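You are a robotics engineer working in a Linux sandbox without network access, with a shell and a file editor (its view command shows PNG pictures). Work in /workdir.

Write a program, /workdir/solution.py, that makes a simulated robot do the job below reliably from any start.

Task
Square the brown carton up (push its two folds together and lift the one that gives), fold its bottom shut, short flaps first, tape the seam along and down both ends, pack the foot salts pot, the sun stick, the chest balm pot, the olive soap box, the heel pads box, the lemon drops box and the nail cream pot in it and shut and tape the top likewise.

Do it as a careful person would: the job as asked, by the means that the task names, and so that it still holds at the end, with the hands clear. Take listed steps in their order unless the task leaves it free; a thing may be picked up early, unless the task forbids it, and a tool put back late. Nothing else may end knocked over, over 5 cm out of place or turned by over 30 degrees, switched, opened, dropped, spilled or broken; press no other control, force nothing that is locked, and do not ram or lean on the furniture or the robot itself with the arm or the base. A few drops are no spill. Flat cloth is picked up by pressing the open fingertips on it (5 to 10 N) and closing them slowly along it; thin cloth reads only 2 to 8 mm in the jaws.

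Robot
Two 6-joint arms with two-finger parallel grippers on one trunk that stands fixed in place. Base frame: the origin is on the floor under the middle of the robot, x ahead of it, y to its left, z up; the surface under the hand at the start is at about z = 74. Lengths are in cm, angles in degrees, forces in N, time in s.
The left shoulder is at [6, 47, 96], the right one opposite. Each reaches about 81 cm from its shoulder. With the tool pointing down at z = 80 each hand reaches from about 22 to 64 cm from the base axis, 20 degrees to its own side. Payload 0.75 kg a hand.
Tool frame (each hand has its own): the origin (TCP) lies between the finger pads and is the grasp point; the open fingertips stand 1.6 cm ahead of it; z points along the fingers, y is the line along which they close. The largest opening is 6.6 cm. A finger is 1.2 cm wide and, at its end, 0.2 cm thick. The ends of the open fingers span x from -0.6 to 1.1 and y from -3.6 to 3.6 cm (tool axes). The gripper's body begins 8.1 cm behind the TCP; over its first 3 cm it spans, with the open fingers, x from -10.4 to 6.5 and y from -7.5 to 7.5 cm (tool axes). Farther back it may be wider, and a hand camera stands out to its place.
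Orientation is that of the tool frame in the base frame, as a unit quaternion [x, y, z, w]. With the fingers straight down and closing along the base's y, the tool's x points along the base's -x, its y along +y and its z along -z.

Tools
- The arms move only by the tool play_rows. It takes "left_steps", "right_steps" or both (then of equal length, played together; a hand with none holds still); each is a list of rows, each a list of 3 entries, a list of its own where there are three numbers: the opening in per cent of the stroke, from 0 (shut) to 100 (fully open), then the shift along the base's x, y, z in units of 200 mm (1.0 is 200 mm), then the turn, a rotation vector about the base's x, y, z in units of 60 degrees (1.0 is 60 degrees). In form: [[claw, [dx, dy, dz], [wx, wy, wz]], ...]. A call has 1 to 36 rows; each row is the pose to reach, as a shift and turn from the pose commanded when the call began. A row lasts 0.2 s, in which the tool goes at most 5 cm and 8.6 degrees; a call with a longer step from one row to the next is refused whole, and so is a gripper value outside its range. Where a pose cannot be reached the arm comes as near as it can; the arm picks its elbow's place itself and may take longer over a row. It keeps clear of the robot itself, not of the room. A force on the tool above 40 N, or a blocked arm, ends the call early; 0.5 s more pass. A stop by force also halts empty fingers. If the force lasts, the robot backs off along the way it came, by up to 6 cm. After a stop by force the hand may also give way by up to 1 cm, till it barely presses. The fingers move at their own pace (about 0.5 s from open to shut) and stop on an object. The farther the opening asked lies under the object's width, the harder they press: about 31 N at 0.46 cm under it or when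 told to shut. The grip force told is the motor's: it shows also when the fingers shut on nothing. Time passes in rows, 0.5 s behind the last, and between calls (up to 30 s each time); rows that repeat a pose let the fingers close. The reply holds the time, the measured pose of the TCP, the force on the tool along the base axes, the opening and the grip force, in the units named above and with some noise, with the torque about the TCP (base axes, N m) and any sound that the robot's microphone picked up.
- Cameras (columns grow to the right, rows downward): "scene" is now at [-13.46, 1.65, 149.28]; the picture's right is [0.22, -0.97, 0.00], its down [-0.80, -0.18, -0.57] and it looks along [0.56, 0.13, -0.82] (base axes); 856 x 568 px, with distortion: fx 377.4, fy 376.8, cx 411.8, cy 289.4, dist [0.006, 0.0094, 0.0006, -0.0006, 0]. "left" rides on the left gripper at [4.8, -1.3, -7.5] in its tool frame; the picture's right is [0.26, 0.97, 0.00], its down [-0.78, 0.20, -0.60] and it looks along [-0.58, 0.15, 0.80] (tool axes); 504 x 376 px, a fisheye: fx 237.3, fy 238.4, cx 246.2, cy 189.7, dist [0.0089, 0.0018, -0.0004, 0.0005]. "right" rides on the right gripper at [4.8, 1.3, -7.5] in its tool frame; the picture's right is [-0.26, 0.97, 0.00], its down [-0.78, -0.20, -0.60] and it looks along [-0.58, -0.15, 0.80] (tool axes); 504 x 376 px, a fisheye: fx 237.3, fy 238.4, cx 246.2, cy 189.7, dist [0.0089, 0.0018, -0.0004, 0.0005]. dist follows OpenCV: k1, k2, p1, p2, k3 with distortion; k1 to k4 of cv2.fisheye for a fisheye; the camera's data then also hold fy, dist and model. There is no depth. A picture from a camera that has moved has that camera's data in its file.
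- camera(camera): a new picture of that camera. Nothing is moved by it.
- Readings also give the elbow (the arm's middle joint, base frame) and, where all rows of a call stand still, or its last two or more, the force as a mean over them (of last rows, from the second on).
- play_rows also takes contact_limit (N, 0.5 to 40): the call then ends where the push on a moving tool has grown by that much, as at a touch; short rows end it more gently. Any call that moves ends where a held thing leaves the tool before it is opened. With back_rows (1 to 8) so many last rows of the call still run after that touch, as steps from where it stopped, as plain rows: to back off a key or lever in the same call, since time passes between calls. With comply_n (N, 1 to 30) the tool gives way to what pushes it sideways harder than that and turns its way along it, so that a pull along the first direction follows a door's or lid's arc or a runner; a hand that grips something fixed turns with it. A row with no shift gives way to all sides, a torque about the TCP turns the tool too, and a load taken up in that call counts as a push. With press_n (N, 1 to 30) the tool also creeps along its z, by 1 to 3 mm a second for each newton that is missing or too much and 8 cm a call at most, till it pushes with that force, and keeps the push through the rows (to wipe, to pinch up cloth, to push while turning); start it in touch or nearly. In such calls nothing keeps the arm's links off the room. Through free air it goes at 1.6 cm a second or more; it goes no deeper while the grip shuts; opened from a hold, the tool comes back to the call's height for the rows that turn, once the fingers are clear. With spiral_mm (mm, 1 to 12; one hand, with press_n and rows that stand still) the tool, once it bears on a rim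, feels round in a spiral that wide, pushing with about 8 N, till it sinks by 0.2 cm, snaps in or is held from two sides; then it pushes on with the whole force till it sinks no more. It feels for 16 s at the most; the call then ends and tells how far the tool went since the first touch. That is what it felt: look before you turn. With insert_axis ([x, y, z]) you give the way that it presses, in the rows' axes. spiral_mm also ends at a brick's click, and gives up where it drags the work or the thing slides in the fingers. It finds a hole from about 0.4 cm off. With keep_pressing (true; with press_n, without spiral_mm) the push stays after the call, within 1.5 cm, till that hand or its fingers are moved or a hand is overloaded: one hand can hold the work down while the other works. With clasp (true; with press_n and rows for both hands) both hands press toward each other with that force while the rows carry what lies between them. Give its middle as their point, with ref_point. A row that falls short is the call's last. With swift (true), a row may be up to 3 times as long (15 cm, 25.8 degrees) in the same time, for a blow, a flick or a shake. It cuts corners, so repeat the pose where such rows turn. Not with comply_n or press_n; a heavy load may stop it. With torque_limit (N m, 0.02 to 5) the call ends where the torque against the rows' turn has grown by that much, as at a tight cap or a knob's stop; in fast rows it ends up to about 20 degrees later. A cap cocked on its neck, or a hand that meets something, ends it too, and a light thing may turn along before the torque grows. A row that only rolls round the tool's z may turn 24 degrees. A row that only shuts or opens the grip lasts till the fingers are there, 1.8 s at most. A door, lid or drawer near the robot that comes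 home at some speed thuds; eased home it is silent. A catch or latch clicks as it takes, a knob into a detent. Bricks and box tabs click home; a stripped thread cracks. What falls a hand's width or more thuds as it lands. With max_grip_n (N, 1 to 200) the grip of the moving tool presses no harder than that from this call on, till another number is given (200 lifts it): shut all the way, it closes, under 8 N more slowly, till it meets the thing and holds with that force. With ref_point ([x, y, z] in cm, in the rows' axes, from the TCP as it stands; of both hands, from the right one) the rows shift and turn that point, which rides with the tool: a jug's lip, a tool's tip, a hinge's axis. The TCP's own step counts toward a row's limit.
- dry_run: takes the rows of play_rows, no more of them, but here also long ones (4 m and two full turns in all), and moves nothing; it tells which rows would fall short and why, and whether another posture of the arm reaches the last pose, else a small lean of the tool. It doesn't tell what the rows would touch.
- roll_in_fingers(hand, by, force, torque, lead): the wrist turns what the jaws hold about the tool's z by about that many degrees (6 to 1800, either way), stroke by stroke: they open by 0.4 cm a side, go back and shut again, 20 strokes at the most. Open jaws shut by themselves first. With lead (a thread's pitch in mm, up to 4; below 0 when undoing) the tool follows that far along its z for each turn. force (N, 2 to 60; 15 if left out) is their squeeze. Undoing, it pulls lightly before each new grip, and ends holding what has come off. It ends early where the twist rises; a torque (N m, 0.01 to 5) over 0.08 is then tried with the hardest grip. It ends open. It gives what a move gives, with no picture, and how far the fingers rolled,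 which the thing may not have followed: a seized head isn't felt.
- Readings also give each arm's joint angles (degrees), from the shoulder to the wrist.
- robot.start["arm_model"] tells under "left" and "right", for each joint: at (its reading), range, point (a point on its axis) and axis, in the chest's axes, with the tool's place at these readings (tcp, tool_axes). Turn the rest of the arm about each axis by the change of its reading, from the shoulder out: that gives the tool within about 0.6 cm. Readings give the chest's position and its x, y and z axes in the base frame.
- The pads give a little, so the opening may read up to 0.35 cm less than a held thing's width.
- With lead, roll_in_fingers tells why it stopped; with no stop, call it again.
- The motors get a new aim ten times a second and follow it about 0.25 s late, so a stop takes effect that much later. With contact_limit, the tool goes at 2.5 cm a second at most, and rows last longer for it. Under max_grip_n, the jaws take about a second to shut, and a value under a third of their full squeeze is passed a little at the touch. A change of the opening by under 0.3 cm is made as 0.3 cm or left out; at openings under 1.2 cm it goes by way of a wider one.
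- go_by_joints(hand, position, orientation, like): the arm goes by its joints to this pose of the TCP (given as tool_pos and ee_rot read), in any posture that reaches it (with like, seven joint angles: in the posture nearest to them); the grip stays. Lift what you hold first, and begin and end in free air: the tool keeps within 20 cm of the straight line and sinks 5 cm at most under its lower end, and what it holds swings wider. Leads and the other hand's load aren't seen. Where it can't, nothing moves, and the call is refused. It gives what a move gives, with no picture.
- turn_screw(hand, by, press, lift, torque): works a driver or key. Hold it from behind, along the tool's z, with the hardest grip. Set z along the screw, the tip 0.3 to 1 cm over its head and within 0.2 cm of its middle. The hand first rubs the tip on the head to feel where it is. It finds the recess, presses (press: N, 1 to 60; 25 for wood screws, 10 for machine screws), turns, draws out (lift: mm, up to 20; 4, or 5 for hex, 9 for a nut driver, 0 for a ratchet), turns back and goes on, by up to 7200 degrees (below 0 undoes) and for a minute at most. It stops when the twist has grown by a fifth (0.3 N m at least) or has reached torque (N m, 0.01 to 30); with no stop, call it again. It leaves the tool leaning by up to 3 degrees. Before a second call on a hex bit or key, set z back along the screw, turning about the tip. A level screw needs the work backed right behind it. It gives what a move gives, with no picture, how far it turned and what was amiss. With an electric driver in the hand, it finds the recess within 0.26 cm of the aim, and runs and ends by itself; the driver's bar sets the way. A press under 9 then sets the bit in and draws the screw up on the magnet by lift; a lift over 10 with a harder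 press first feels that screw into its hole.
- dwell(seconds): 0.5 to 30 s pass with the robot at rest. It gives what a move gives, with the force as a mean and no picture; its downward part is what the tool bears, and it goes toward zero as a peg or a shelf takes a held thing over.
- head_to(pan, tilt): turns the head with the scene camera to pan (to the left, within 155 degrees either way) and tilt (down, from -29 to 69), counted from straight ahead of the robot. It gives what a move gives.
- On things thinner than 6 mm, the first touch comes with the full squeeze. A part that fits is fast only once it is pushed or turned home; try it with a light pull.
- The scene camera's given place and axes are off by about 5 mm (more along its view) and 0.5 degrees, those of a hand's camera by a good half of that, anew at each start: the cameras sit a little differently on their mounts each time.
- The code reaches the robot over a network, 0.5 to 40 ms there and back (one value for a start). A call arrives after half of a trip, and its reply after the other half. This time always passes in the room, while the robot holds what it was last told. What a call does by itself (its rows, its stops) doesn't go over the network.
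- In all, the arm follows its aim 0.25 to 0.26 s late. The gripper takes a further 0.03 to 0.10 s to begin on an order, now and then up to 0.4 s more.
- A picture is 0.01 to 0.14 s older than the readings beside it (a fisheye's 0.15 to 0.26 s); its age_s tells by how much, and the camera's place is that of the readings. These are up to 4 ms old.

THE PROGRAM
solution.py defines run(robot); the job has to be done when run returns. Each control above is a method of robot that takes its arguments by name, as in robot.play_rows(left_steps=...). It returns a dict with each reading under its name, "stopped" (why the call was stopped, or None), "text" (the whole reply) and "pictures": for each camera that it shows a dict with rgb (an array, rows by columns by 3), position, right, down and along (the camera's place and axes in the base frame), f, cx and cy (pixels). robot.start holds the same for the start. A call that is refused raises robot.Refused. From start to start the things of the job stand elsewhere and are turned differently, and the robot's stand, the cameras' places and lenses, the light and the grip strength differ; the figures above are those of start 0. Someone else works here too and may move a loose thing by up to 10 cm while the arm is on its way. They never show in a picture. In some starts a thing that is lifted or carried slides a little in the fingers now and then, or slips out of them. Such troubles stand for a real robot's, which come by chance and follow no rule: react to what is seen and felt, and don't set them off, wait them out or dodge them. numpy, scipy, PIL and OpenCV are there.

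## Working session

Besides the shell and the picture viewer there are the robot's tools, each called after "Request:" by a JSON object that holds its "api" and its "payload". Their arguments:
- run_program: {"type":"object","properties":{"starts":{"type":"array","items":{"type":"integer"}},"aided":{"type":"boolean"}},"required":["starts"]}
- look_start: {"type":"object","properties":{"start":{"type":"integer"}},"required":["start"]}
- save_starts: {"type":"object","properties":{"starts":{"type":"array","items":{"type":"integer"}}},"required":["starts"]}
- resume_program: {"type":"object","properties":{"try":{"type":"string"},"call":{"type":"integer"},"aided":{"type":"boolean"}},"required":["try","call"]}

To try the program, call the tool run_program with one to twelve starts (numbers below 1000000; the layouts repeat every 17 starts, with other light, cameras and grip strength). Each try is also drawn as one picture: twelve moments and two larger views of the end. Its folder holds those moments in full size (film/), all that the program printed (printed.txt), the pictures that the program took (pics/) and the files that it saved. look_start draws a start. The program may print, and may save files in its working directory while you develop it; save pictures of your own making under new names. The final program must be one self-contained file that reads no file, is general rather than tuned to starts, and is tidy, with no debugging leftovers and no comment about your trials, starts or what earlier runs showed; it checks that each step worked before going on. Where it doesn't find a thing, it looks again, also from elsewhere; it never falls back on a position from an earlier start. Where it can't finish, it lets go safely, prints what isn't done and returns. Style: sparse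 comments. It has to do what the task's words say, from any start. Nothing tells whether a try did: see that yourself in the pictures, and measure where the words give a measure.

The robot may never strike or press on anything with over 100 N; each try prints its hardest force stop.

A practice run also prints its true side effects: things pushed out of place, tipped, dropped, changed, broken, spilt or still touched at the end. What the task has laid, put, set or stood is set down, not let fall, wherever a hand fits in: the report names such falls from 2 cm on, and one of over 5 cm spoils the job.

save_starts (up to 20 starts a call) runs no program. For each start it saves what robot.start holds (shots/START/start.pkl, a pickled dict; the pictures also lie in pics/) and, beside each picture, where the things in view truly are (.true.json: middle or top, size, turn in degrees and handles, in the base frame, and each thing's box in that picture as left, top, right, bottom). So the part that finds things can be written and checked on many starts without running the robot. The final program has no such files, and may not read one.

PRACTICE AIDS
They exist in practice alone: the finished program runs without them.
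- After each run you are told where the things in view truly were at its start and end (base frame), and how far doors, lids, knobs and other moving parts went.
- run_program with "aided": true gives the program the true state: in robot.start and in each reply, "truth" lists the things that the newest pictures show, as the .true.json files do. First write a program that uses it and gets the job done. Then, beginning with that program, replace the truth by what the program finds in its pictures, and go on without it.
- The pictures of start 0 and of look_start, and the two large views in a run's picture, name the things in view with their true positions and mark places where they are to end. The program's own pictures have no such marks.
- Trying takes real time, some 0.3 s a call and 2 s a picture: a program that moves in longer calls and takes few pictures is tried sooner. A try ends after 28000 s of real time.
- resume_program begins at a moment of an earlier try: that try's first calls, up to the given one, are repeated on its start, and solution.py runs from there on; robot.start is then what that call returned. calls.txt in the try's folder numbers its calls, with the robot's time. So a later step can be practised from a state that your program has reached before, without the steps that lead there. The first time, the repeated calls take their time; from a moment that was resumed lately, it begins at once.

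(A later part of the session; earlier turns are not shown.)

```bash
cd /workdir; cat src/c_arm.py src/d_fit.py
```

```text
# ---------------------------------------------------------------- arms

LOW = vec(-175, -104, 14, -175, -105, -175)
HIGH = vec(175, 70, 178, 175, 126, 175)
FRICTION = vec(.13, .66, .38, .15, .18, .2)
STIFFNESS = np.radians(vec(80, 220, 220, 55, 125, 9))
STROKE = 6.59
SPEED, SPIN = 3.5, 7.5
STRAIGHT_WRIST = 9
PICTURE_AGE = .3


def forward(side, q):
    """Tool position, tool axes and the six joints' axes and places."""
    k = -SIDE[side]
    R0 = rz(k * q[0])
    R1 = R0 @ ry(q[1])
    R2 = R1 @ ry(q[2])
    R3 = R2 @ rz(k * q[3])
    R5 = R3 @ ry(q[4]) @ rz(k * q[5])
    shoulder = vec(6, -47 * k, 96)
    elbow = shoulder + R1 @ (5.955, 0, 30)
    wrist = elbow + 30 * R2[:, 2]
    axes = np.array([k * Z, R0[:, 1], R0[:, 1], k * R2[:, 2], R3[:, 1], k * R5[:, 2]])
    return wrist + 20 * R5[:, 2], R5, axes, np.array([shoulder, shoulder, elbow, wrist, wrist, wrist])


def inverse(side, p, R):
    """The joint angles that reach a pose, with the wrist bent either way."""
    w = p - 20 * R[:, 2] - vec(6, 47 * SIDE[side], 96)
    upper, fore = 30.585, 30.0
    c = (w @ w - upper ** 2 - fore ** 2) / (2 * upper * fore)
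    if c > 1:
        return []
    bend = math.degrees(math.acos(max(-1, c)))
    q0 = atan(w[1], w[0])
    q1 = atan(math.hypot(w[0], w[1]), w[2]) - atan(fore * sin(bend), upper + fore * cos(bend)) - 11.22
    q2 = bend + 11.22
    M = (rz(q0) @ ry(q1 + q2)).T @ R
    q3, q4, q5 = atan(M[1, 2], M[0, 2]), atan(math.hypot(M[0, 2], M[1, 2]), M[2, 2]), atan(M[2, 1], -M[2, 0])
    k = -SIDE[side]
    return [vec(k * q0, q1, q2, k * q3 + flip, sign * q4, k * q5 + flip) for sign, flip in ((1, 0), (-1, 180))]


def room(q):
    return min((q - LOW).min(), (HIGH - q).min())


def between(a, b, t):
    push = None
    if a.push is not None or b.push is not None:
        f0, f1 = (np.zeros(3) if e.push is None else e.push[0] for e in (a, b))
        push = f0 + (f1 - f0) * t, (b.push or a.push)[1]
    return Pose(a.p + (b.p - a.p) * t, turn(turn_of(b.R @ a.R.T) * t) @ a.R, b.grip, push)


def pushing(pose):
    return 0 if pose.push is None else np.linalg.norm(pose.push[0])


def steps_between(a, b, speed=SPEED, spin=SPIN):
    return max(1, math.ceil(max(np.linalg.norm(b.p - a.p) / speed, np.linalg.norm(turn_of(b.R @ a.R.T)) / spin) - 1e-6))


def filled(way):
    return [between(a, b, t) for a, b in zip(way, way[1:]) for t in np.linspace(0, 1, steps_between(a, b) + 1)[1:]]


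class Arm:
    """One arm. Poses are true ones; commands lead them by the sag, friction and push that the soft joints need."""

    def __init__(self, side, reading):
        self.side, self.sign = side, SIDE[side]
        self.offset, self.mount, self.bias = np.zeros((3, 6))
        self.empty()
        self.read(reading)
        self.grip = self.opening
        self.restart()

    def empty(self):
        self.load, self.span, self.holds = None, 0, np.zeros((0, 4))

    def read(self, reading):
        self.joints = np.delete(vec(*reading[self.side + '_joint angles']), 2)
        self.opening = reading[self.side + '_opening']

    def restart(self):
        self.sent = Pose(*forward(self.side, self.joints - self.sag(self.joints))[:2])
        self.q, self.aim, self.slip, self.adrift = self.joints, self.pose, np.zeros(6), True

    def pose_at(self, q):
        return Pose(*forward(self.side, q + self.offset)[:2])

    @property
    def pose(self):
        return self.pose_at(self.joints)

    @property
    def tip(self):
        return self.pose.p + TIP * self.pose.R[:, 2]

    def postures(self, pose, least=0):
        return [q for q in (wrap(q - self.offset) for q in inverse(self.side, pose.p, pose.R)) if room(q) > least]

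    def posture(self, pose, near, least=0):
        return min(self.postures(pose, least), key=lambda q: np.abs(q - near).max(), default=None)

    def follow(self, q, way):
        """The postures along poses that come after q, and how far they stay from the joints' ends and from a flip."""
        postures, least = [q], room(q)
        for pose in filled([self.pose_at(q), *way]):
            following = self.posture(pose, q, -180)
            if following is None or following[4] * q[4] < 0:
                return postures, -99
            least, q = min(least, room(following), 45 - np.abs(following - q).max()), following
            postures.append(q)
        return postures, least

    def balls(self, q, grip=None):
        p, R, _, places = forward(self.side, q + self.offset)
        forearm = np.column_stack([places[2] + np.outer(np.arange(7) / 7, places[3] - places[2]), [5.3] + [3.8] * 6])
        pose = Pose(p, R)
        return np.vstack([hand_balls(pose, max(self.span, self.grip if grip is None else grip)), forearm, carried(self.holds, pose)])

    def eye(self, view, joints, errors=None):
        """Where the hand's camera truly was for a view."""
        offset, mount = (self.offset, self.mount) if errors is None else (errors[:6], errors[6:])
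        (p0, R0), (p, R) = forward(self.side, joints)[:2], forward(self.side, joints + offset)[:2]
        return p + R @ (R0.T @ (view.p - p0) + mount[:3]), R @ turn(mount[3:]) @ R0.T @ view.R

    def give(self, q, force, point):
        """How far the joints yield to a force on a point of the tool."""
        p, R, axes, places = forward(self.side, q + self.offset)
        return np.cross(axes, p + R @ point - places) @ force / 100 / STIFFNESS

    def sag(self, q):
        sag = self.bias + vec(0, .026 * (q[1] - 8), .25, 0, 0, 0)
        return sag if self.load is None else sag + self.give(q, -self.load[0] * Z, self.load[1])

    def command(self, pose):
        q = self.posture(pose, self.q, -3)
        self.slip = np.clip(self.slip + (q - self.q) / .25, -1, 1)
        self.q, self.aim = q, pose
        if pose.grip is not None:
            self.grip = pose.grip
        lead = FRICTION * self.slip - self.sag(q)
        if pose.push is not None:
            lead += self.give(q, *pose.push)
        return Pose(*forward(self.side, q + lead)[:2], self.grip)

    def learn(self):
        """In free air: takes the error that is left into the bias, and returns it in cm."""
        error = self.joints - self.q
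        if np.abs(error).max() < 6:
            self.bias = self.bias + error
            self.slip = np.where(np.abs(error) > .15, -np.sign(error), self.slip)
        return np.linalg.norm(self.pose.p - self.aim.p)


class Body:
    def __init__(self, robot):
        self.robot = robot
        self.arms = {side: Arm(side, robot.start) for side in SIDE}
        self.left, self.right = self.arms['left'], self.arms['right']
        self.head = np.zeros(6)
        self.furniture = furniture(0)
        self.things, self.wood = {}, {}
        self.sounds = []

    def other(self, arm):
        return self.right if arm is self.left else self.left

    def obstacles(self, *but):
        return self.furniture + [block for name, block in self.things.items() if name not in but]

    def take(self, reply):
        cut_short = bool(reply['stopped']) or any('out of reach' in key for key in reply)
        for arm in self.arms.values():
            arm.read(reply)
            if cut_short:
                arm.restart()
        self.sounds += str(reply.get('heard') or '').replace(',', ' ').split()
        return not cut_short

    def go(self, speed=SPEED, spin=SPIN, hold=0, options=None, **ways):
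        """Moves straight through poses, given for left, right or both. Ways of equal length keep step."""
        ways = {s: [self.arms[s].aim] + ([w] if isinstance(w, Pose) else list(w)) for s, w in ways.items()}
        counts = {s: [max(steps_between(a, b, speed, spin), math.ceil((pushing(b) - pushing(a)) / 3))
                      for a, b in zip(w, w[1:])] for s, w in ways.items()}
        if len({len(w) for w in ways.values()}) == 1:
            counts = dict.fromkeys(ways, np.max(list(counts.values()), 0))
        poses = {s: [between(a, b, (i + 1) / n) if i + 1 < n else b for a, b, n in zip(w, w[1:], counts[s]) for i in range(n)]
                 for s, w in ways.items()}
        for s, way in poses.items():
            for pose in way:
                if not self.arms[s].postures(pose, -3):
                    raise Failed(f'the {s} arm does not reach {pose.p.round()}')
        last = {s: self.arms[s].sent for s in ways}
        rows = []
        for i in range(max(map(len, poses.values())) + hold):
            now = {s: self.arms[s].command(w[min(i, len(w) - 1)]) for s, w in poses.items()}
            n = max(steps_between(last[s], now[s], 4.9, 8.4) for s in now)
            rows += [{s: between(last[s], now[s], (j + 1) / n) for s in now} for j in range(n)]
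            last = now
        return all(self.play(rows[i:i + 36], options or {}) for i in range(0, len(rows), 36))

    def move(self, arm, way, **how):
        return self.go(**{arm.side: way}, **how)

    def grip(self, arm, opening, options=None):
        """Moves the fingers only, and waits till they are there."""
        arm.grip, arm.aim = opening, arm.aim._replace(grip=opening)
        self.play([{arm.side: arm.sent._replace(grip=opening)}] * 2, options or {})

    def play(self, rows, options):
        steps = {}
        for side in rows[0]:
            sent = self.arms[side].sent
            steps[side + '_steps'] = [[float(np.clip(100 * r[side].grip / STROKE, 0, 100)),
                                       ((r[side].p - sent.p) / 20).tolist(),
                                       (turn_of(r[side].R @ sent.R.T) / 60).tolist()] for r in rows]
        try:
            reply = self.robot.play_rows(**steps, **options)
        except self.robot.Refused as refusal:
            for side in rows[0]:
                self.arms[side].restart()
            raise Failed(f'a move was refused ({refusal})') from refusal
        for side, row in rows[-1].items():
            self.arms[side].sent = row
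        return self.take(reply)

    def settle(self, *arms, within=.2):
        for _ in range(2):
            off = [arm for arm in arms if arm.learn() > within]
            if not off:
                break
            self.go(**{arm.side: arm.aim for arm in off})

    def hop(self, arm, q):
        """A short move by the joints: it crosses the straight wrist, and makes the commanded pose known again."""
        p, R = forward(arm.side, q)[:2]
        try:
            done = self.take(self.robot.go_by_joints(hand=arm.side, position=p.tolist(), like=np.insert(q, 2, 0).tolist(),
                                                     orientation=Rotation.from_matrix(R).as_quat().tolist()))
        except self.robot.Refused:
            return False
        if done:
            arm.sent, arm.q, arm.aim, arm.bias, arm.adrift = Pose(p, R), q, arm.pose_at(q), np.zeros(6), False
        return done

    def fit_postures(self, arm, pose, ahead):
        """The postures at a pose that suit the poses ahead, the best first."""
        walls, options = self.furniture[-4:], []
        for q in arm.postures(pose):
            postures, least = arm.follow(q, ahead)
            if least > 0 and min(gap(arm.balls(posture), walls) for posture in postures[::2]) > .5:
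                options.append((np.abs(q - arm.q).max() / 40 + 2 * (q[4] * arm.q[4] < 0) - min(least, 15), q))
        return [q for _, q in sorted(options, key=lambda option: option[0])]

    def stops_to(self, arm, goal, grip, wary):
        blocks, other = self.obstacles(), self.other(arm).balls(self.other(arm).q)

        def clearance(q):
            balls = arm.balls(q, grip)
            return min(gap(balls, blocks), gap_between(balls, other) - 1)

        ends = [(q, clearance(q) - .3) for q in (arm.q, goal)]

        def free(q):
            most, pace = (10, 3) if wary and abs(q[4]) < STRAIGHT_WRIST else (3, 15 if wary else 40)
            need = min(most, *(least + np.abs(q - end).max() / pace for end, least in ends))
            return room(q) > min(2, room(arm.q), room(goal)) - .1 and clearance(q) > need

        def rising(q):
            raised = [arm.posture(shifted(arm.pose_at(q), up * Z), q) for up in (8, 16)]
            return [via for via in raised if via is not None] + [vec(q0, -20, 80, *q[3:]) for q0 in (q[0], 15)]

        return route(free, arm.q, goal, rising(arm.q) + rising(goal)[::-1])

    def travel(self, arm, pose, ahead=()):
        """Goes to a pose round everything that is known."""
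        grip = arm.grip if pose.grip is None else pose.grip
        for wary, goal in itertools.product((True, False), self.fit_postures(arm, pose, ahead)):
            if np.abs(goal - arm.q).max() < .5 and grip == arm.grip:
                return
            stops = self.stops_to(arm, goal, grip, wary)
            if stops:
                break
        else:
            raise Failed(f'the {arm.side} arm finds no way to {pose.p.round()}')
        way = [a + (b - a) * t for a, b in zip([arm.q] + stops, stops)
               for t in np.linspace(0, 1, math.ceil(np.abs(b - a).max() / 1.5) + 1)[1:]] or [goal]
        if np.abs(goal - arm.q).max() > 30:
            arm.bias = np.zeros(6)
        if not self.along(arm, way, grip):
            raise Failed(f'the {arm.side} arm was stopped on its way')
        if arm.adrift:
            self.hop(arm, goal)
        self.move(arm, pose)

    def along(self, arm, way, grip):
        poses, last = [], arm.q
        for q, following in zip(way, way[1:] + [None]):
            if following is not None and abs(q[4]) < STRAIGHT_WRIST:
                continue
            pose = arm.pose_at(q)._replace(grip=grip)
            if q[4] * last[4] < 0 or np.abs(q - last).max() > 14:
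                if (poses and not self.move(arm, poses)) or not self.hop(arm, q):
                    return False
                poses, last = [], q
            elif following is None or abs(following[4]) < STRAIGHT_WRIST or np.abs(following - last).max() > 12 or \
                    steps_between(arm.pose_at(last), arm.pose_at(following), 4.4, 8) > 1:
                poses, last = poses + [pose], q
        return not poses or self.move(arm, poses, speed=4.5, spin=8.1)

    def look(self, arm=None):
        camera = arm.side if arm else 'scene'
        time.sleep(PICTURE_AGE)
        view = View(self.robot.camera(camera=camera)['pictures'][camera], self.wood.get(camera))
        view.p, view.R = arm.eye(view, arm.joints) if arm else view.nudged(self.head)
        return view


# ---------------------------------------------------------------- fitting edges to pictures

STEP, LINE, EITHER = 0, 1, 2
Edges = namedtuple('Edges', 'points kind')
Sketch = namedtuple('Sketch', 'view pixels kind shown')


def edges(lines):
    """Cuts lines (start, end, kind, number of pieces) into pieces, each with its start, middle and end."""
    points = [np.add(a, np.subtract(b, a) * ((np.arange(n)[:, None] + (0, .5, 1)) / n)[..., None]) for a, b, _, n in lines]
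    return Edges(np.concatenate(points), np.repeat([line[2] for line in lines], [line[3] for line in lines]))


def sketch(view, pieces, shown=1, eye=None):
    p, R = eye or (view.p, view.R)
    return Sketch(view, view.project(pieces.points, eye), pieces.kind, shown * ((pieces.points[:, 1] - p) @ R[:, 2] > 3))


def responses(drawn, reach):
    """For each piece, its normal, and how much the picture looks like its edge at each half pixel's offset."""
    a, middle, b = np.moveaxis(drawn.pixels, 1, 0)
    length = np.linalg.norm(b - a, axis=1)
    normal = (b - a)[:, ::-1] * (1, -1) / (length[:, None] + 1e-6)
    t = np.linspace(-.85, .85, 8)[:, None]
    along = middle[:, None] + (b - a)[:, None] * t / 2 + ((a + b) / 2 - middle)[:, None] * t ** 2
    offsets = np.arange(-reach - 3, reach + 3.1, .5)
    grid = (along[:, :, None] + normal[:, None, None] * offsets[:, None]).astype(np.float32).reshape(-1, len(offsets), 2)
    seen = cv2.remap(drawn.view.clear, grid, None, cv2.INTER_NEAREST).reshape(len(a), 8, -1)
    tone = cv2.remap(drawn.view.tone, grid, None, cv2.INTER_LINEAR).reshape(len(a), 8, -1, 3)
    seen = seen[:, :, :-12] * seen[:, :, 12:]
    step = np.linalg.norm(((tone[:, :, 8:-4] - tone[:, :, 4:-8]) * seen[..., None]).mean(1), axis=2) * 1.3
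    light = tone[..., 0]
    line = ((np.minimum(light[:, :, :-12], light[:, :, 12:]) - light[:, :, 6:-6]) * seen).mean(1).clip(0) * 2
    strength = np.choose(drawn.kind[:, None], [step, line, np.maximum(step, 1.5 * line)])
    near = cv2.dilate(strength, np.ones((1, 11), np.uint8)) + 1e-4
    weight = drawn.shown * np.clip(length / 8, 0, 1)
    return normal, (strength / near) ** 3 * near / (near + .08) * weight[:, None]


def linearised(model, x, spread, reach):
    drawn = model(x)
    normal, table = map(np.vstack, zip(*(responses(d, reach) for d in drawn)))
    middles = [np.vstack([d.pixels[:, 1] for d in sketches])
               for sketches in [drawn] + [model(x + .05 * step) for step in np.diag(spread)]]
    return ((np.array(middles[1:]) - middles[0]) * normal).sum(2).T / .05, table.astype(np.float32)


def search(model, guess, spread, reach=24):
    """The numbers, near a guess, with which the model's edges lie best on the pictures, and each piece's score."""
    rng = np.random.default_rng(0)
    guess, spread = np.asarray(guess, float), np.asarray(spread, float)
    x, one = guess, np.eye(len(guess))
    for limit, size in ((reach, 3000), (7, 400)):
        J, table = linearised(model, x, spread, limit)
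        used = table.max(1) > 0
        if not used.any():
            break
        J, table = J[used], np.pad(table[used], ((0, 0), (1, 1)))
        stiffness = J.T @ J / len(J)
        crowd = rng.multivariate_normal(0 * x, np.linalg.inv(one + stiffness / (limit / 2.5) ** 2), size)
        for blur in np.repeat(np.geomspace(limit / 6, .6, 5), 2):
            soft = cv2.GaussianBlur(table, (0, 1), 2 * blur) * (1 + blur) ** .5
            at = np.clip(np.rint(2 * (crowd @ J.T + limit) + 1), 0, table.shape[1] - 1).astype(int)
            score = soft[np.arange(len(J)), at].sum(1) - .5 * ((crowd + (x - guess) / spread) ** 2).sum(1)
            best = crowd[np.argsort(-score)[:40]]
            jitter = rng.multivariate_normal(0 * x, np.linalg.inv(4 * one + stiffness / blur ** 2 * len(x)), 400)
            crowd = np.vstack([best, best[(40 * rng.random(400) ** 2).astype(int)] + jitter])
        x = x + best[:5].mean(0) * spread
    return refine(model, x, guess, spread)


def refine(model, x, guess, spread, rounds=3):
    offsets = np.arange(-4, 4.1, .5)
    for _ in range(rounds):
        J, table = linearised(model, x, spread, 4)
        near = table * np.exp(-offsets ** 2 / 18)
        peak = near.argmax(1)
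        around = table ** 2 * (np.abs(offsets - offsets[peak, None]) < 1.1)
        off = around @ offsets / (around.sum(1) + 1e-9)
        step = np.zeros(len(x))
        for _ in range(4):
            score = table[np.arange(len(table)), peak] / (1 + (off - J @ step) ** 2 / 2)
            step = np.linalg.solve(J.T * score @ J + np.eye(len(x)), J.T * score @ off - (x - guess) / spread)
        x = x + step * spread
    return x, score
```

```bash
cd /workdir; cat src/f_items.py src/g_bench.py
```

```text
# ---------------------------------------------------------------- finding the goods

HUES = {'blue': [(-.65, -.75), (-.9, -.95), (-1.15, -1.1)], 'purple': [(-.03, -.7), (.1, -.9), (.28, -1.2)],
        'pink': [(.38, -.4), (.6, -.55), (.42, -.66)], 'green': [(-.36, .33), (-.55, .3)],
        'yellow': [(.05, .75), (-.05, 1.05), (.15, 1.1)], 'orange': [(.65, .65), (.5, .5), (.7, .85)],
        'red': [(.65, -.15), (1, -.05), (1.4, .1)], 'white': [(-.2, -.3)],
        'grey': [(-.39, -.45)], 'wood': [(0, 0), (.1, .03), (-.1, -.08), (.25, .18)]}
GAUDY = {'blue', 'purple', 'pink', 'green', 'yellow'}


def hue_maps(view, wood):
    """How far each pixel has each hue; wood is the board's own tone for this camera."""
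    tone = view.tone - wood
    like = {name: np.max([np.exp(-((tone[..., 1] - a) ** 2 + (tone[..., 2] - b) ** 2) / .035) for a, b in hues], 0)
            for name, hues in HUES.items()}
    bright = np.clip((tone[..., 0] - .25) / .15, 0, 1)
    like['white'], like['grey'] = like['white'] + like['grey'] * bright, like['grey'] * (1 - bright)
    shaded = np.clip(-tone[..., 0] / .15, 0, 1) * np.clip((-.05 - tone[..., 1] - tone[..., 2]) / .08, 0, 1)
    like['white'], like['wood'] = like['white'] + .6 * like['wood'] * shaded, like['wood'] * (1 - .6 * shaded)
    total = sum(like.values()) + 1e-3
    return {name: (share / total).astype(np.float32) for name, share in like.items()}


def wood_tone(views, board):
    spots = np.array([(x, y, BOARD) for x in range(-12, 17, 2) for y in range(-44, 45, 2) if abs(y) > 19])
    spots = spots @ rz(board[2]).T + (*board[:2], 0)
    return np.median(np.vstack([sample(view.tone, view.project(spots))[sample(view.clear, view.project(spots)) > 0]
                                for view in views]), 0)


def sample(image, pixels, outside=0):
    flat = pixels.reshape(-1, 2).astype(np.float32)
    grid = np.resize(flat, (len(flat) // 1000 + 1, 1000, 2))
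    values = cv2.remap(image, grid, None, cv2.INTER_LINEAR, borderValue=(outside,) * 3)
    return values.reshape(-1, *image.shape[2:])[:len(flat)].reshape(*pixels.shape[:-1], *image.shape[2:])


class Item:
    """A pot or a box. It is painted in bands, each (up to this share of its height, its hues)."""

    def __init__(self, name, size, mark, *bands):
        self.name, self.mark, self.round = name, mark, len(size) == 2
        self.size = vec(size[0], *size[-2:])
        self.centre = self.axes = self.lost_at = None
        self.views, self.known = [], False
        angles = np.arange(12) * 30
        ring = np.column_stack([cos(angles), sin(angles)]) if self.round else vec((1, 1), (-1, 1), (-1, -1), (1, -1))
        n = len(ring)
        self.corners = np.vstack([np.column_stack([ring, np.full(n, z)]) for z in (-1, 1)]) * self.size / 2
        one, following = np.eye(2 * n), np.roll(np.arange(n), -1)
        low, high = one[:n], one[n:]
        across, ups = ((.5,), (.08, .25, .42, .58, .75, .92)) if self.round else ((.12, .5, .88), (.08, .3, .5, .7, .92))
        spots = [((1 - u) * ((1 - t) * low[i] + t * low[k]) + u * ((1 - t) * high[i] + t * high[k]), i, u)
                 for i, k in enumerate(following) for t in across for u in ups]
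        spots += [(r * cap[i] + (1 - r) * cap.mean(0), n + u, u) for u, cap in enumerate((low, high))
                  for i in range(0, n, n // 4) for r in (.3, .8)]
        self.spots, self.spot_face, heights = map(np.array, zip(*spots))
        self.spot_band = np.searchsorted([band[0] for band in bands], heights)
        self.hues = [band[1:] for band in bands]
        rims = [(i, k, i, n) for i, k in enumerate(following)] + [(n + i, n + k, i, n + 1) for i, k in enumerate(following)]
        self.rims = np.array(rims + [(k, n + k, i, k) for i, k in enumerate(following)])
        sides = np.cross(self.corners[following] - self.corners[:n], Z) * self.size[2]
        cap = self.size[0] * self.size[1] * (.75 if self.round else 1)
        self.faces = np.vstack([sides, -cap * Z, cap * Z])
        self.face_middles = np.vstack([(self.corners[:n] + self.corners[n + following]) / 2, np.outer((-.5, .5), self.size * Z)])

    @property
    def tilt(self):
        return math.degrees(math.acos(min(1, abs(self.axes[2, 2]))))

    def lose(self, near):
        self.views, self.known, self.lost_at = [], False, vec(*near[:2], 77)

    def block(self):
        return Block(self.centre, self.axes, self.size / 2 * ((.9, .9, 1) if self.round else 1))

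    def blocks(self):
        """Its shape more closely than the one block tells it."""
        if not self.round:
            return [self.block()]
        return [Block(self.centre, self.axes @ rz(spin), self.size / 2 * (.93, .54, 1)) for spin in (0, 60, 120)]

    def held(self, tool, hold):
        """The item as it would be with the tool at that pose."""
        moved = copy.copy(self)
        moved.axes = tool.R @ hold.R.T
        moved.centre, moved.views = tool.p - moved.axes @ hold.p, []
        return moved

    def likeness(self, view, centres, axes, outline=True):
        """How well each of these poses explains a view: about 1 for the colour, and as much for the outline."""
        pixels = view.project(centres[:, None] + self.corners @ axes.transpose(0, 2, 1))
        eye = np.einsum('hi,hij->hj', view.p - centres, axes)
        distance = np.linalg.norm(eye, axis=1)
        facing = ((eye[:, None] - self.face_middles) * self.faces).sum(2) / distance[:, None]
        area = facing.clip(0)[:, self.spot_face] / np.bincount(self.spot_face)[self.spot_face]
        at, painted = self.spots @ pixels, np.zeros(area.shape)
        for i, hues in enumerate(self.hues):
            painted[:, self.spot_band == i] = sample(view.hue(hues), at[:, self.spot_band == i], UNSEEN)
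        nearness = distance.mean() / distance
        score = ((2 * painted - .9) * area).sum(1) * nearness ** 2 / (self.size[0] * self.size[2])
        if not outline:
            return score
        a, b = pixels[:, self.rims[:, 0]], pixels[:, self.rims[:, 1]]
        length = np.linalg.norm(b - a, axis=2) + 1e-6
        nx, ny = np.moveaxis((b - a)[..., ::-1] * (1, -1) / length[..., None], -1, 0)[..., None]
        length = length * (facing[:, self.rims[:, 2]] * facing[:, self.rims[:, 3]] < 0)
        along = a[:, :, None] + (b - a)[:, :, None] * vec(.12, .38, .62, .88)[:, None]
        xx, xy, yy = np.moveaxis(sample(view.slopes, along), -1, 0)
        edge = np.sqrt((xx * nx * nx + 2 * xy * nx * ny + yy * ny * ny).clip(0))
        usual = 2 * (self.size[0] + self.size[2]) * view.focal[0] / distance.mean()
        return score + ((2 * edge / (edge + .07) - .5).mean(2) * length).sum(1) / usual

    def shows_in(self, view):
        return self.likeness(view, self.centre[None], self.axes[None])[0] > .5

    def posed(self, x, floor):
        """Poses from rows of (x, y, spin, tilt about x, tilt about y, lift), and how far either end is off the floor."""
        axes = (Rotation.from_rotvec(np.radians(x[:, 3:6] * (1, 1, 0))) * Rotation.from_euler('z', x[:, 2:3], True)).as_matrix()
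        corners = self.corners @ axes.transpose(0, 2, 1) + x[:, None, :3] * (1, 1, 0)
        ends = (floor(corners) - corners[..., 2]).reshape(len(x), 2, -1).max(2)
        return np.column_stack([x[:, :2], ends.max(1) + x[:, 5]]), axes, np.ptp(ends, axis=1)

    def best_pose(self, views, floor, crowd, spread, rounds):
        rng = np.random.default_rng(0)
        for i in range(rounds):
            centres, axes, unborne = self.posed(crowd, floor)
            score = sum(self.likeness(view, centres, axes) for view in views) / len(views) - .2 * crowd[:, 5] ** 2
            if spread[3]:
                score -= .05 * unborne.clip(0, 3) + .05
            order = np.argsort(-score)[:16]
            best, top = crowd[order], score[order[0]]
            crowd = np.vstack([best, best[(16 * rng.random(150) ** 1.5).astype(int)] + rng.normal(0, spread * .75 ** i, (150, 6))])
        return top, best[0]

    def fit(self, views, floor, near, within=2.5):
        """Takes the pose round a place that suits the views best, standing or toppled, and returns how well it does."""
        rng = np.random.default_rng(1)
        spin = 0 if self.round else 1
        crowd = np.column_stack([near[:2] + rng.uniform(-within, within, (1400, 2)), spin * rng.uniform(0, 180, 1400),
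                                 np.zeros((1400, 3))])
        crowd[::2, 3] = 180
        standing = self.best_pose(views, floor, crowd[:600], vec(.6, .6, 15 * spin, 0, 0, 0), 9)
        heading, tilt = rng.uniform(0, 360, 1400), np.minimum(rng.uniform(15, 130, 1400), 90)
        crowd[:, 3:5] = np.column_stack([-sin(heading), cos(heading)]) * tilt[:, None]
        crowd[:, 2] = spin * (heading + 90 * rng.integers(0, 2, 1400))
        toppled = self.best_pose(views, floor, crowd, vec(.6, .6, 10 * spin, 10, 10, .15), 13)
        score, x = toppled if toppled[0] > standing[0] and np.hypot(*toppled[1][3:5]) > 12 else standing
        self.centre, self.axes = (part[0] for part in self.posed(x[None], floor)[:2])
        return score

    def adjust(self, views, spread, about):
        """Shifts and turns it, in the axes of a pose and about that, to suit the views; returns how well the last one does."""
        rng = np.random.default_rng(0)
        crowd = np.vstack([np.zeros(6), rng.normal(0, spread, (600, 6))])
        for i in range(9):
            turns = Rotation.from_rotvec(np.radians(crowd[:, 3:] @ about.R.T)).as_matrix()
            centres, axes = about.p + turns @ (self.centre - about.p) + crowd[:, :3] @ about.R.T, turns @ self.axes
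            scores = [self.likeness(view, centres, axes) for view in views]
            order = np.argsort(((crowd / (spread + 1e-9)) ** 2).sum(1) * .01 - sum(scores))[:16]
            best = crowd[order]
            crowd = np.vstack([best, best[(16 * rng.random(150) ** 1.5).astype(int)] + rng.normal(0, spread * .6 * .7 ** i, (150, 6))])
        self.centre, self.axes = centres[order[0]], axes[order[0]]
        return scores[-1][order[0]]

    def track(self, view):
        """Corrects the pose a little by a view from close by; says whether the item is still there."""
        was, upright = Pose(self.centre, np.eye(3)), self.tilt < 1
        spread = vec(.5, .5, .15, 0, 0, 0 if self.round else 5) if upright else vec(.5, .5, .3, 3, 3, 3)
        score = self.adjust(self.views[-1:] * (not upright) + [view], spread, was)  #D self.score = score
        return score > .55 and math.dist(was.p, self.centre) < 1.6

    def hold_seen(self, view, tool, hold):
        """How it sits in the fingers, as the hand's own camera shows it. A swivel has to show clearly to count."""
        straight, swivelled = self.held(tool, hold), self.held(tool, hold)
        scores = straight.adjust([view], vec(.6, .05, .5, 0, 0, 0), tool), swivelled.adjust([view], vec(.6, .05, .5, 0, 25, 0), tool)
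        held = swivelled if scores[1] > scores[0] + .2 else straight  #D self.score = max(scores)
        return hold._replace(p=(tool.p - held.centre) @ held.axes, R=held.axes.T @ tool.R) if max(scores) > .6 else hold

    def likely_places(self, view, floor, count=3):
        spots = np.array([(x, y, 77.5) for x in np.arange(20, 78, 1.5) for y in np.arange(-66, 66, 1.5)])
        marked = sample(cv2.blur(view.shares[self.mark] * view.clear, (21, 21)), view.project(spots))
        spots, marked = spots[marked > .005], marked[marked > .005]
        places = []
        if len(spots):
            rests = ((0, 0, 0, 0), (90, 0, 0, 0), (90, 0, 70, 0), (0, 90, 0, 0), (0, -90, 0, 0), (90, 0, -90, 0))
            poses = [self.posed(np.column_stack([spots[:, :2], np.tile(rest, (len(spots), 1))]), floor) for rest in rests]
            scores = np.max([self.likeness(view, *pose[:2], outline=False) for pose in poses], 0) + 6 * marked.clip(0, .08)
            for spot in spots[np.argsort(-scores)]:
                if len(places) < count and all(np.linalg.norm(spot - place) > 5 for place in places):
                    places.append(spot)
        return places

    def balls(self):
        """The item as balls, in its own frame."""
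        width, thickness, height = self.size
        return np.array([(x, 0, z, thickness / 2) for x in {(thickness - width) / 2, (width - thickness) / 2}
                         for z in np.linspace(thickness - height, height - thickness, 3).clip(-9, 9) / 2])

    def holds(self):
        """Ways to hold it, by their pitch from its top; each has its worth, and the tool's poses in the item's frame."""
        reach = self.size[2] / 2
        for pitch, depth, past in itertools.product(range(-180, 180, 15), {1.2, 2, min(3, reach)}, (1, .3)):
            if past < 1 and not 25 < abs(pitch) < 155:
                continue
            for end in (1, -1) if 70 < abs(pitch) < 110 else (np.sign(cos(pitch)),):
                turns = [rz(spin) @ ry(pitch) @ DOWN for spin in range(0, 360, 15 if self.round else 90)]
                yield pitch, min(depth, 2.2) / 2 + past - abs(wrap(pitch, 180)) / 90, [
                    tip_at(end * (reach - depth) * Z + past * R[:, 2], R, min(STROKE, self.width(R) + 3)) for R in turns]

    def width(self, R):
        return self.size[0] if self.round else np.abs(R[:, 1]) @ self.size


def goods():
    return [Item('foot salts pot', (4.6, 7.5), 'purple', (1, 'purple')),
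            Item('sun stick', (3.6, 7.8), 'orange', (.6, 'orange'), (1, 'white')),
            Item('chest balm pot', (5, 4.2), 'blue', (1, 'blue')),
            Item('olive soap box', (5, 3, 7.5), 'green', (1, 'green')),
            Item('heel pads box', (5, 2.8, 7), 'red', (.2, 'red'), (1, 'white', 'red')),
            Item('lemon drops box', (4.5, 3.2, 6), 'yellow', (.35, 'yellow', 'green'), (.95, 'yellow'), (1, 'yellow', 'green')),
            Item('nail cream pot', (4.2, 5), 'pink', (1, 'pink'))]


# ---------------------------------------------------------------- the bench and what stands on it

class Bench:
    """Knows where things are, and looks for them."""

    def __init__(self, robot):
        self.body = Body(robot)
        self.left, self.right = self.body.left, self.body.right
        self.items = goods()
        self.board = self.flat = self.gun = self.gun_home = self.gun_hold = self.carton = None
        self.steepest, self.strips = 68, []

    def park(self, *arms):
        def to_its_side(arm):
            self.body.travel(arm, Pose(vec(31, 41 * arm.sign, 108), DOWN, STROKE))

        for arm in arms:
            try:
                to_its_side(arm)
            except Failed:
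                to_its_side(self.body.other(arm))
                to_its_side(arm)

    def get_ready(self):
        body = self.body
        body.things = {'bench': between_corners((0, -70, 0), (110, 70, 86)), 'sheet': between_corners((64, -70, 0), (110, 70, 104))}
        body.take(body.robot.head_to(pan=0, tilt=50))
        self.park(self.left, self.right)
        scene = body.look()
        board, flat = find_bench(scene)
        body.furniture = furniture(find_booth(scene))
        shots = {side: [] for side in SIDE}
        for arm in (self.left, self.right):
            for q in SURVEY:
                body.travel(arm, arm.pose_at(vec(*q)))
                shots[arm.side].append((body.look(arm), arm.joints))
            self.park(arm)
        self.board, self.flat = fit_errors(body, scene, shots, board, flat)
        for arm in (self.left, self.right):
            for view, joints in shots[arm.side]:
                view.p, view.R = arm.eye(view, joints)
            body.wood[arm.side] = wood_tone([view for view, _ in shots[arm.side]], self.board)
        scene.p, scene.R = scene.nudged(body.head)
        body.wood['scene'] = wood_tone([scene], self.board)
        board = Block(vec(*self.board[:2], TABLE), rz(self.board[2]), vec(17, 47, BOARD - TABLE))
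        body.furniture = [board, *furniture(find_booth(scene))]
        body.things = {'sheet': find_sheet(scene)}
        self.note_flat(self.flat)
        self.note_gun(find_gun([scene], self.board + (2, -39, 0)))

    def note_flat(self, flat):
        self.flat = flat
        self.body.things['carton'] = Block(vec(*flat[:2], BOARD), rz(flat[2]), vec(12.8, 18.6, 1.4))

    def note_gun(self, gun):
        if gun is None:
            raise Failed('the tape gun is not to be seen')
        self.gun = gun
        self.body.things.update(gun_blocks(gun))

    def floor(self, points):
        """The height of what bears a thing under each point."""
        sheet = self.body.things['sheet']
        on_board = (np.abs((points[..., :2] - self.board[:2]) @ rz(self.board[2])[:2, :2]) < (17, 47)).all(-1)
        depth, across, _ = np.moveaxis((points - sheet.centre) @ sheet.axes, -1, 0)
        slope = np.where(np.abs(across) < sheet.half[1], points[..., 2] - (depth + sheet.half[0]) / sheet.axes[2, 0], 0)
        inside = self.carton.encloses(points) if self.carton else False
        return np.maximum(np.where(inside, CARTON_FLOOR, np.where(on_board, BOARD, TABLE)), slope)

    def look(self, arm=None):
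        view = self.body.look(arm)
        view.hide(*(block for name, block in self.body.things.items() if name in GUN_PARTS))
        return view

    def peek(self, arm, point, views=(), distance=15, side=(0, 0, 0)):
        """A hand's view of a point, from that side, or from another than these views."""
        blocks, options = self.body.obstacles(), []
        for heading, tilt, far in itertools.product(range(-150, 151, 30), (10, 30, 50, 70), (0, 8)):
            R = rz(heading) @ ry(-tilt) @ DOWN
            pose = Pose(point - (distance + far) * R[:, 2], R, STROKE)
            sight = unit(point - pose.p - R @ (4.8, 0, -7.5))
            alike = sum(max(0, unit(point - view.p) @ sight - .6) for view in views) + sight @ side
            options += [(400 * alike + 5 * far + tilt / 3 + np.abs(q - arm.q).max() / 3, q) for q in arm.postures(pose, 8)]
        for _, q in sorted(options, key=lambda option: option[0]):
            if gap(arm.balls(q), blocks) > 3:
                self.body.travel(arm, arm.pose_at(q)._replace(grip=STROKE))
                return self.look(arm)
        raise Failed(f'the {arm.side} hand gets no view of {point.round()}')

    def arm_for(self, point):
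        return self.left if point[1] > 0 else self.right

    def note(self, item):
        self.body.things[item.name] = item.block()

    def places_of(self, item, view):
        """Where a view may show an item, the likeliest first."""
        found = [(item.fit([view], self.floor, place), item.centre, item.axes) for place in item.likely_places(view, self.floor)]
        taken, places = [other.centre for other in self.items if other.known and other is not item], []
        for score, centre, axes in sorted(found, key=lambda entry: -entry[0]):
            if score > .5 and centre[2] < 88 and all(math.dist(centre, place) > 3 for place in taken):
                taken.append(centre)
                places.append((centre, axes))
        return places

    def take_stock(self):
        scene = self.look()
        for item in sorted(self.items, key=lambda item: item.mark not in GAUDY):
            for item.centre, item.axes in self.places_of(item, scene)[:1]:
                item.views = [scene]
                self.note(item)

    def outlooks(self, lost_at):
        """Views of where a thing was lost, then of the whole bench: the head's, then the hands'."""
        if lost_at is not None:
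            self.park(self.body.other(self.arm_for(lost_at)))
            with contextlib.suppress(Failed):
                yield self.peek(self.arm_for(lost_at), lost_at, distance=20)
        self.park(self.left, self.right)
        yield self.look()
        for arm in (self.left, self.right):
            for x, y in ((58, 14), (55, 34), (36, 36), (30, 10)):
                with contextlib.suppress(Failed):
                    yield self.peek(arm, vec(x, self.board[1] + y * arm.sign, 77), distance=22)
            self.park(arm)

    def inspect(self, item, view):
        """Takes a close look where a view has shown an item; says whether it is there."""
        place, views = item.centre, [view]
        arm = self.arm_for(place)
        self.note(item)
        self.park(self.body.other(arm))
        for _ in range(2):
            views.append(self.peek(arm, place, views))
            score = item.fit(views, self.floor, place)
            if item.tilt < 1 and score > 1:
                break
        self.note(item)
        item.known = score > .7 and any(item.shows_in(view) for view in views[1:])
        item.views = views if item.known else []
        return item.known

    def find(self, item):
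        likeliest = self.body.things.get(item.name)
        if item.views and self.inspect(item, item.views[0]):
            return
        for view in self.outlooks(item.lost_at):
            for item.centre, item.axes in self.places_of(item, view):
                if self.inspect(item, view):
                    return
        self.body.things.pop(item.name, None)
        if likeliest:
            self.body.things[item.name] = likeliest
        raise Failed(f'the {item.name} is not to be found')
```

```bash
cd /workdir; cat src/h_goods.py src/l_pack.py
```

```text
# ---------------------------------------------------------------- moving the goods

Move = namedtuple('Move', 'worth arm hold put rise')
GENTLE, FIRM = {'max_grip_n': 12}, {'max_grip_n': 200}

# In the order of packing: the place across and along the carton, the hand's heading there, and the turn of its grip.
PLACES = {'chest balm pot': (-4, .7, 145, 0), 'nail cream pot': (4.6, -.5, -21, 0), 'lemon drops box': (-3.6, -6.4, 223, 90),
          'heel pads box': (-3.9, 7.3, 131, 0), 'foot salts pot': (3.4, -7.2, -48, 0), 'olive soap box': (2.8, 5.7, 75, 0),
          'sun stick': (.1, -3, -90, 0)}
LEANING, OVER_THE_FLAPS = ry(-30) @ DOWN, 18


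def packing_holds(item):
    end, spin = np.sign(item.axes[2, 2]), PLACES[item.name][3]
    turns = [ry(90 - 90 * end) @ rz(spin + more) @ LEANING for more in range(0, 360, 15 if item.round else 180)]
    return [tip_at(end * (item.size[2] / 2 - 1.4) * Z + R[:, 2], R, min(STROKE, item.width(R) + 3)) for R in turns]


def held_at(item, hold):
    return hold._replace(p=item.centre + item.axes @ hold.p, R=item.axes @ hold.R)


def pick_way(pick):
    z = pick.R[:, 2]
    return [shifted(pick, -8 * z), pick, shifted(pick, 5 * unit(2 * Z - z))]


class Porter(Bench):
    def leeway(self, arm, way, blocks, least=.2):
        """The room that the arm has along a way, in cm; its joints' room counts too."""
        for q in sorted(arm.postures(way[1], 3), key=room, reverse=True):
            if gap(padded(arm.balls(q, way[1].grip)), blocks) < least:
                break
            (before, a), (after, b) = arm.follow(q, way[:1]), arm.follow(q, way[2:])
            if min(a, b) > 3:
                return min(a / 6, b / 6, gap(padded(np.vstack([arm.balls(p, way[1].grip) for p in before + after])), blocks))
        return -1

    def picks(self, item, arm, wanted=lambda pitch: True):
        """The best way to take an item at each pitch and depth, with its worth."""
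        blocks, found = self.body.obstacles(item.name), []
        for pitch, worth, holds in item.holds():
            options = []
            for hold in holds if wanted(pitch) else ():
                pick = held_at(item, hold)
                if pick.R[2, 2] < -.05 and abs(pick.R[2, 1]) < .6:
                    leeway = self.leeway(arm, pick_way(pick), blocks)
                    if leeway > .2:
                        options.append((worth + min(leeway, 1.5) + min(hold.grip - item.width(hold.R), 2.5) / 2 - 2 * abs(pick.R[2, 1])
                                        - np.abs(arm.posture(pick, arm.q) - arm.q).max() / 600, pitch, hold))
            found += sorted(options, key=lambda option: -option[0])[:1]
        return sorted(found, key=lambda option: -option[0])

    def put_at(self, item, hold, R, place, loose=1.8):
        """The tool's pose that sets an item down there, with the tool turned so."""
        axes = R @ hold.R.T
        centre = vec(*place, self.floor(vec(*place, 0)) + np.abs(axes[2]) @ item.size / 2)
        return Pose(centre + axes @ hold.p, R, min(STROKE, item.width(hold.R) + loose))

    def is_stored(self, item):
        x, y, _ = item.centre
        aside = abs(y - self.board[1]) > 39 or (y - self.board[1] > 33 and abs(x - self.board[0]) > 9.5)
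        return item.tilt < 1 and aside and math.hypot(x - 6, abs(y) - 47) < 52

    def free_places(self, item, arm, xs, ys):
        others = [block for name, block in self.body.things.items() if name != item.name]
        places = [rz(self.board[2])[:2, :2] @ (x, y * arm.sign) + self.board[:2] for y in ys for x in xs]
        return [place for place in places if 25 < place[0] < 54 and gap(vec((*place, 77, 5)), others) > 0]

    def packing_hold(self, item):
        """The best way for the right hand to take a standing item so that it can go into the carton, if there is one."""
        blocks, best, most = self.body.obstacles(item.name), None, .5
        for hold in packing_holds(item) if item.tilt < 1 else ():
            leeway = self.leeway(self.right, pick_way(held_at(item, hold)), blocks, most)
            if most < min(leeway, 2):
                best, most = hold, min(leeway, 2)
        return best

    def plan_move(self, item, stands):
        """Stands the item on either end at one of an arm's stands, handy for packing if it can; else lays it down to take it anew."""
        moves, blocks = [], self.body.obstacles(item.name)
        for arm in (self.left, self.right):
            if item.centre[1] * arm.sign < -14:
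                continue
            spare = self.free_places(item, arm, (6, 9, 3, 12, 0, -8, -11), (26, 29, 32, 23, 36, 40, 52))
            ends = ((0, 0, stands(arm)), (180, .3, stands(arm)), (90, 4, spare), (-90, 4, spare))
            for (worth, pitch, hold), (quarter, cost, places) in itertools.product(self.picks(item, arm), ends):
                lean, worth = wrap(pitch - quarter), worth - cost - .5 * (arm is self.right)
                for place, heading in itertools.product(places, (0, 180, 90, -90, 45, -45, 135, -135)):
                    if abs(lean) > 75 or any(move.worth >= worth for move in moves):
                        break
                    put = self.put_at(item, hold, rz(heading) @ ry(lean) @ DOWN, place)
                    if self.leeway(arm, [shifted(put, 7 * Z), put], blocks, .5) > .5:
                        handy = quarter % 180 or place[1] > 20 or self.packing_hold(item.held(put, hold))
                        moves.append(Move(worth - 1.5 * (not handy), arm, hold, put, 7))
        return max(moves, key=lambda move: move.worth, default=None)

    def carrying(self, arm):
        return len(arm.holds) > 0 and arm.opening > arm.span - .7

    def take(self, item, move):
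        body, arm, hold = self.body, move.arm, move.hold
        planned = held_at(item, hold)
        body.travel(arm, pick_way(planned)[0], pick_way(planned)[1:])
        body.settle(arm)
        if not item.track(self.look(arm)):
            raise Failed(f'the {item.name} is not where it was')
        above, pick, lifted = pick_way(held_at(item, hold))
        if not body.move(arm, [between(above, pick, .4), pick], speed=1.5, options=GENTLE):
            raise Failed(f'the hand met something at the {item.name}')
        if math.dist(arm.pose.p, pick.p) < 1.5:
            body.settle(arm, within=.3)
        body.grip(arm, 0)
        if abs(arm.opening - item.width(hold.R)) > .8:
            raise Failed(f'the hand missed the {item.name}')
        del body.things[item.name]
        arm.span, arm.holds = arm.opening, carried(item.balls(), Pose(-hold.p @ hold.R, hold.R.T))
        body.move(arm, lifted._replace(grip=0), speed=2)

    def bring(self, item, move):
        """Carries the item to above its place; returns the hand's view there and the hold that it shows."""
        body, arm = self.body, move.arm
        for again in (True, True, False):
            try:
                if self.carrying(arm):
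                    body.travel(arm, shifted(move.put, move.rise * Z)._replace(grip=0), [move.put])
                break
            except Failed:
                if not again:
                    raise
        if not self.carrying(arm):
            raise Failed(f'the {item.name} slipped')
        view = self.look(arm)
        hold = item.hold_seen(view, arm.pose, move.hold)  #D holdlog(self, item, arm, move.hold, hold)
        return view, hold

    def set_down(self, item, arm, hold, put):
        """Lowers the item to its place and opens the fingers; they stay just above it."""
        body = self.body
        body.move(arm, shifted(put, 1.6 * Z)._replace(grip=0), speed=2)
        if math.dist(arm.pose.p, arm.aim.p) > 1.5 or not self.carrying(arm):
            raise Failed(f'the {item.name} met something on its way down')
        body.settle(arm, within=.3)
        body.move(arm, shifted(put, -.15 * Z)._replace(grip=0), speed=.5, hold=1)
        body.grip(arm, put.grip)
        arm.empty()
        vars(item).update(vars(item.held(put, hold)))
        self.note(item)
        body.move(arm, [shifted(put, 2 * Z), shifted(put, 7 * Z)], speed=2)

    @contextlib.contextmanager
    def holding(self, item, move):
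        """Takes an item for a move. After a mishap the hand lets go, and the item counts as lost."""
        self.park(self.body.other(move.arm))
        try:
            self.take(item, move)
            yield
        except Failed:
            item.lose(move.arm.tip if len(move.arm.holds) else item.centre)
            self.let_go(move.arm)
            raise

    def shift(self, item, stands):
        move = self.plan_move(item, stands)
        if move is None:
            raise Failed(f'no hand can take the {item.name}')
        with self.holding(item, move):
            hold, planned = self.bring(item, move)[1], item.held(move.put, move.hold)
            R = planned.axes @ hold.R
            if self.leeway(move.arm, [move.arm.aim, self.put_at(item, hold, R, planned.centre[:2])], self.body.obstacles(), 0) <= 0:
                R = move.put.R
            self.set_down(item, move.arm, hold, self.put_at(item, hold, R, planned.centre[:2]))

    def let_go(self, arm):
        """Backs off after a mishap. What is still held is lowered till it stands."""
        body = self.body
        if self.carrying(arm):
            drop = min(gap(carried(arm.holds, arm.pose), body.furniture[:2]), 30)
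            body.move(arm, shifted(arm.pose, -drop * Z), speed=.5, options={'contact_limit': 8})
        body.move(arm, arm.aim._replace(grip=STROKE, push=None))
        arm.empty()
        for back in pick_way(arm.aim)[::-2]:
            if arm.follow(arm.q, [back])[1] > 0 and body.move(arm, back, speed=2):
                break

    def persevere(self, item, done, step, tries=6):
        """Takes steps with an item till it is done; says whether it is."""
        for _ in range(tries):
            try:
                if not item.known:
                    self.find(item)
                if not done(item):
                    step(item)
                if done(item):
                    return True
            except Failed as trouble:
                print(f'Once more: {trouble}.')
        return False

    def store(self, item):
        self.shift(item, lambda arm: self.free_places(item, arm, range(13, -17, -2), (42, 51.5)) +
                   self.free_places(item, arm, (13, 11, -11, -13), (34.5,)))

    def clear_bench(self):
        """Stands all the goods out of the carton's way."""
        self.take_stock()
        left = sorted(self.items, key=lambda item: -item.centre[0] if item.views else 0)
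        for check in (True, False, False):
            left = [item for item in left if not self.persevere(item, self.is_stored, self.store, 4)]
            self.park(self.left, self.right)
            if check:
                scene = self.look()
                for item in self.items:
                    if item not in left and not item.shows_in(scene):
                        item.lose(item.centre)
                        left.append(item)
        if left:
            raise Failed(f'the {left[0].name} could not be cleared out of the way')


# ---------------------------------------------------------------- packing

class Packer(Turner):
    def place_in_carton(self, item, hold, planned):
        """The tool's pose that stands the item at its place; it was to be held as planned, and is held so."""
        u, v, heading, _ = PLACES[item.name]
        R = self.carton.R @ rz(heading) @ LEANING @ planned.R.T @ hold.R
        return self.put_at(item, hold, R, (self.carton.centre + self.carton.R @ (u, v, 0))[:2], 1.1)

    def hand_over(self, item):
        """Stands the item where the right hand can take it for packing."""
        between_arms = [vec(max(26, self.board[0] - 13) + x, y) for x, y in ((0, 9), (0, 11), (2, 11), (0, 7))]
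        right = self.free_places(item, self.right, (-8, -11, 6, 9, 3, 12), (26, 29, 23))
        self.shift(item, lambda arm: between_arms if arm is self.left else right)

    def put_in(self, item, planned):
        body, arm = self.body, self.right
        move = Move(0, arm, planned, self.place_in_carton(item, planned, planned), OVER_THE_FLAPS)
        with self.holding(item, move):
            view, hold = self.bring(item, move)
            views = [self.look(), view]
            for view in views:
                view.hide(item.held(arm.pose, hold).block())
            carton, score = self.carton.fitted(views, (1, 1, 2, 0, 2, 1, 2, 1), reach=12)  #D cartonlog(self, carton, score, views)
            self.note_carton(carton)
            put = self.place_in_carton(item, hold, planned)
            body.move(arm, [shifted(put, up * Z)._replace(grip=0) for up in (OVER_THE_FLAPS, 10)], speed=2)
            body.settle(arm)
            self.set_down(item, arm, hold, put)
        item.track(self.look(arm))
        body.move(arm, shifted(put, 15 * Z))

    def is_packed(self, item):
        return self.carton.encloses(item.centre) and (item.centre + item.corners @ item.axes.T)[:, 2].max() < self.carton.top[2]

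    def pack(self, item):
        hold = self.packing_hold(item)
        if hold is None:
            self.hand_over(item)
        else:
            self.put_in(item, hold)

    def pack_all(self):
        self.put_in_place()
        self.set_long_flaps(46, 35, 70)
        for item in sorted(self.items, key=lambda item: list(PLACES).index(item.name)):
            if not self.persevere(item, self.is_packed, self.pack):
                raise Failed(f'the {item.name} could not be packed')
```

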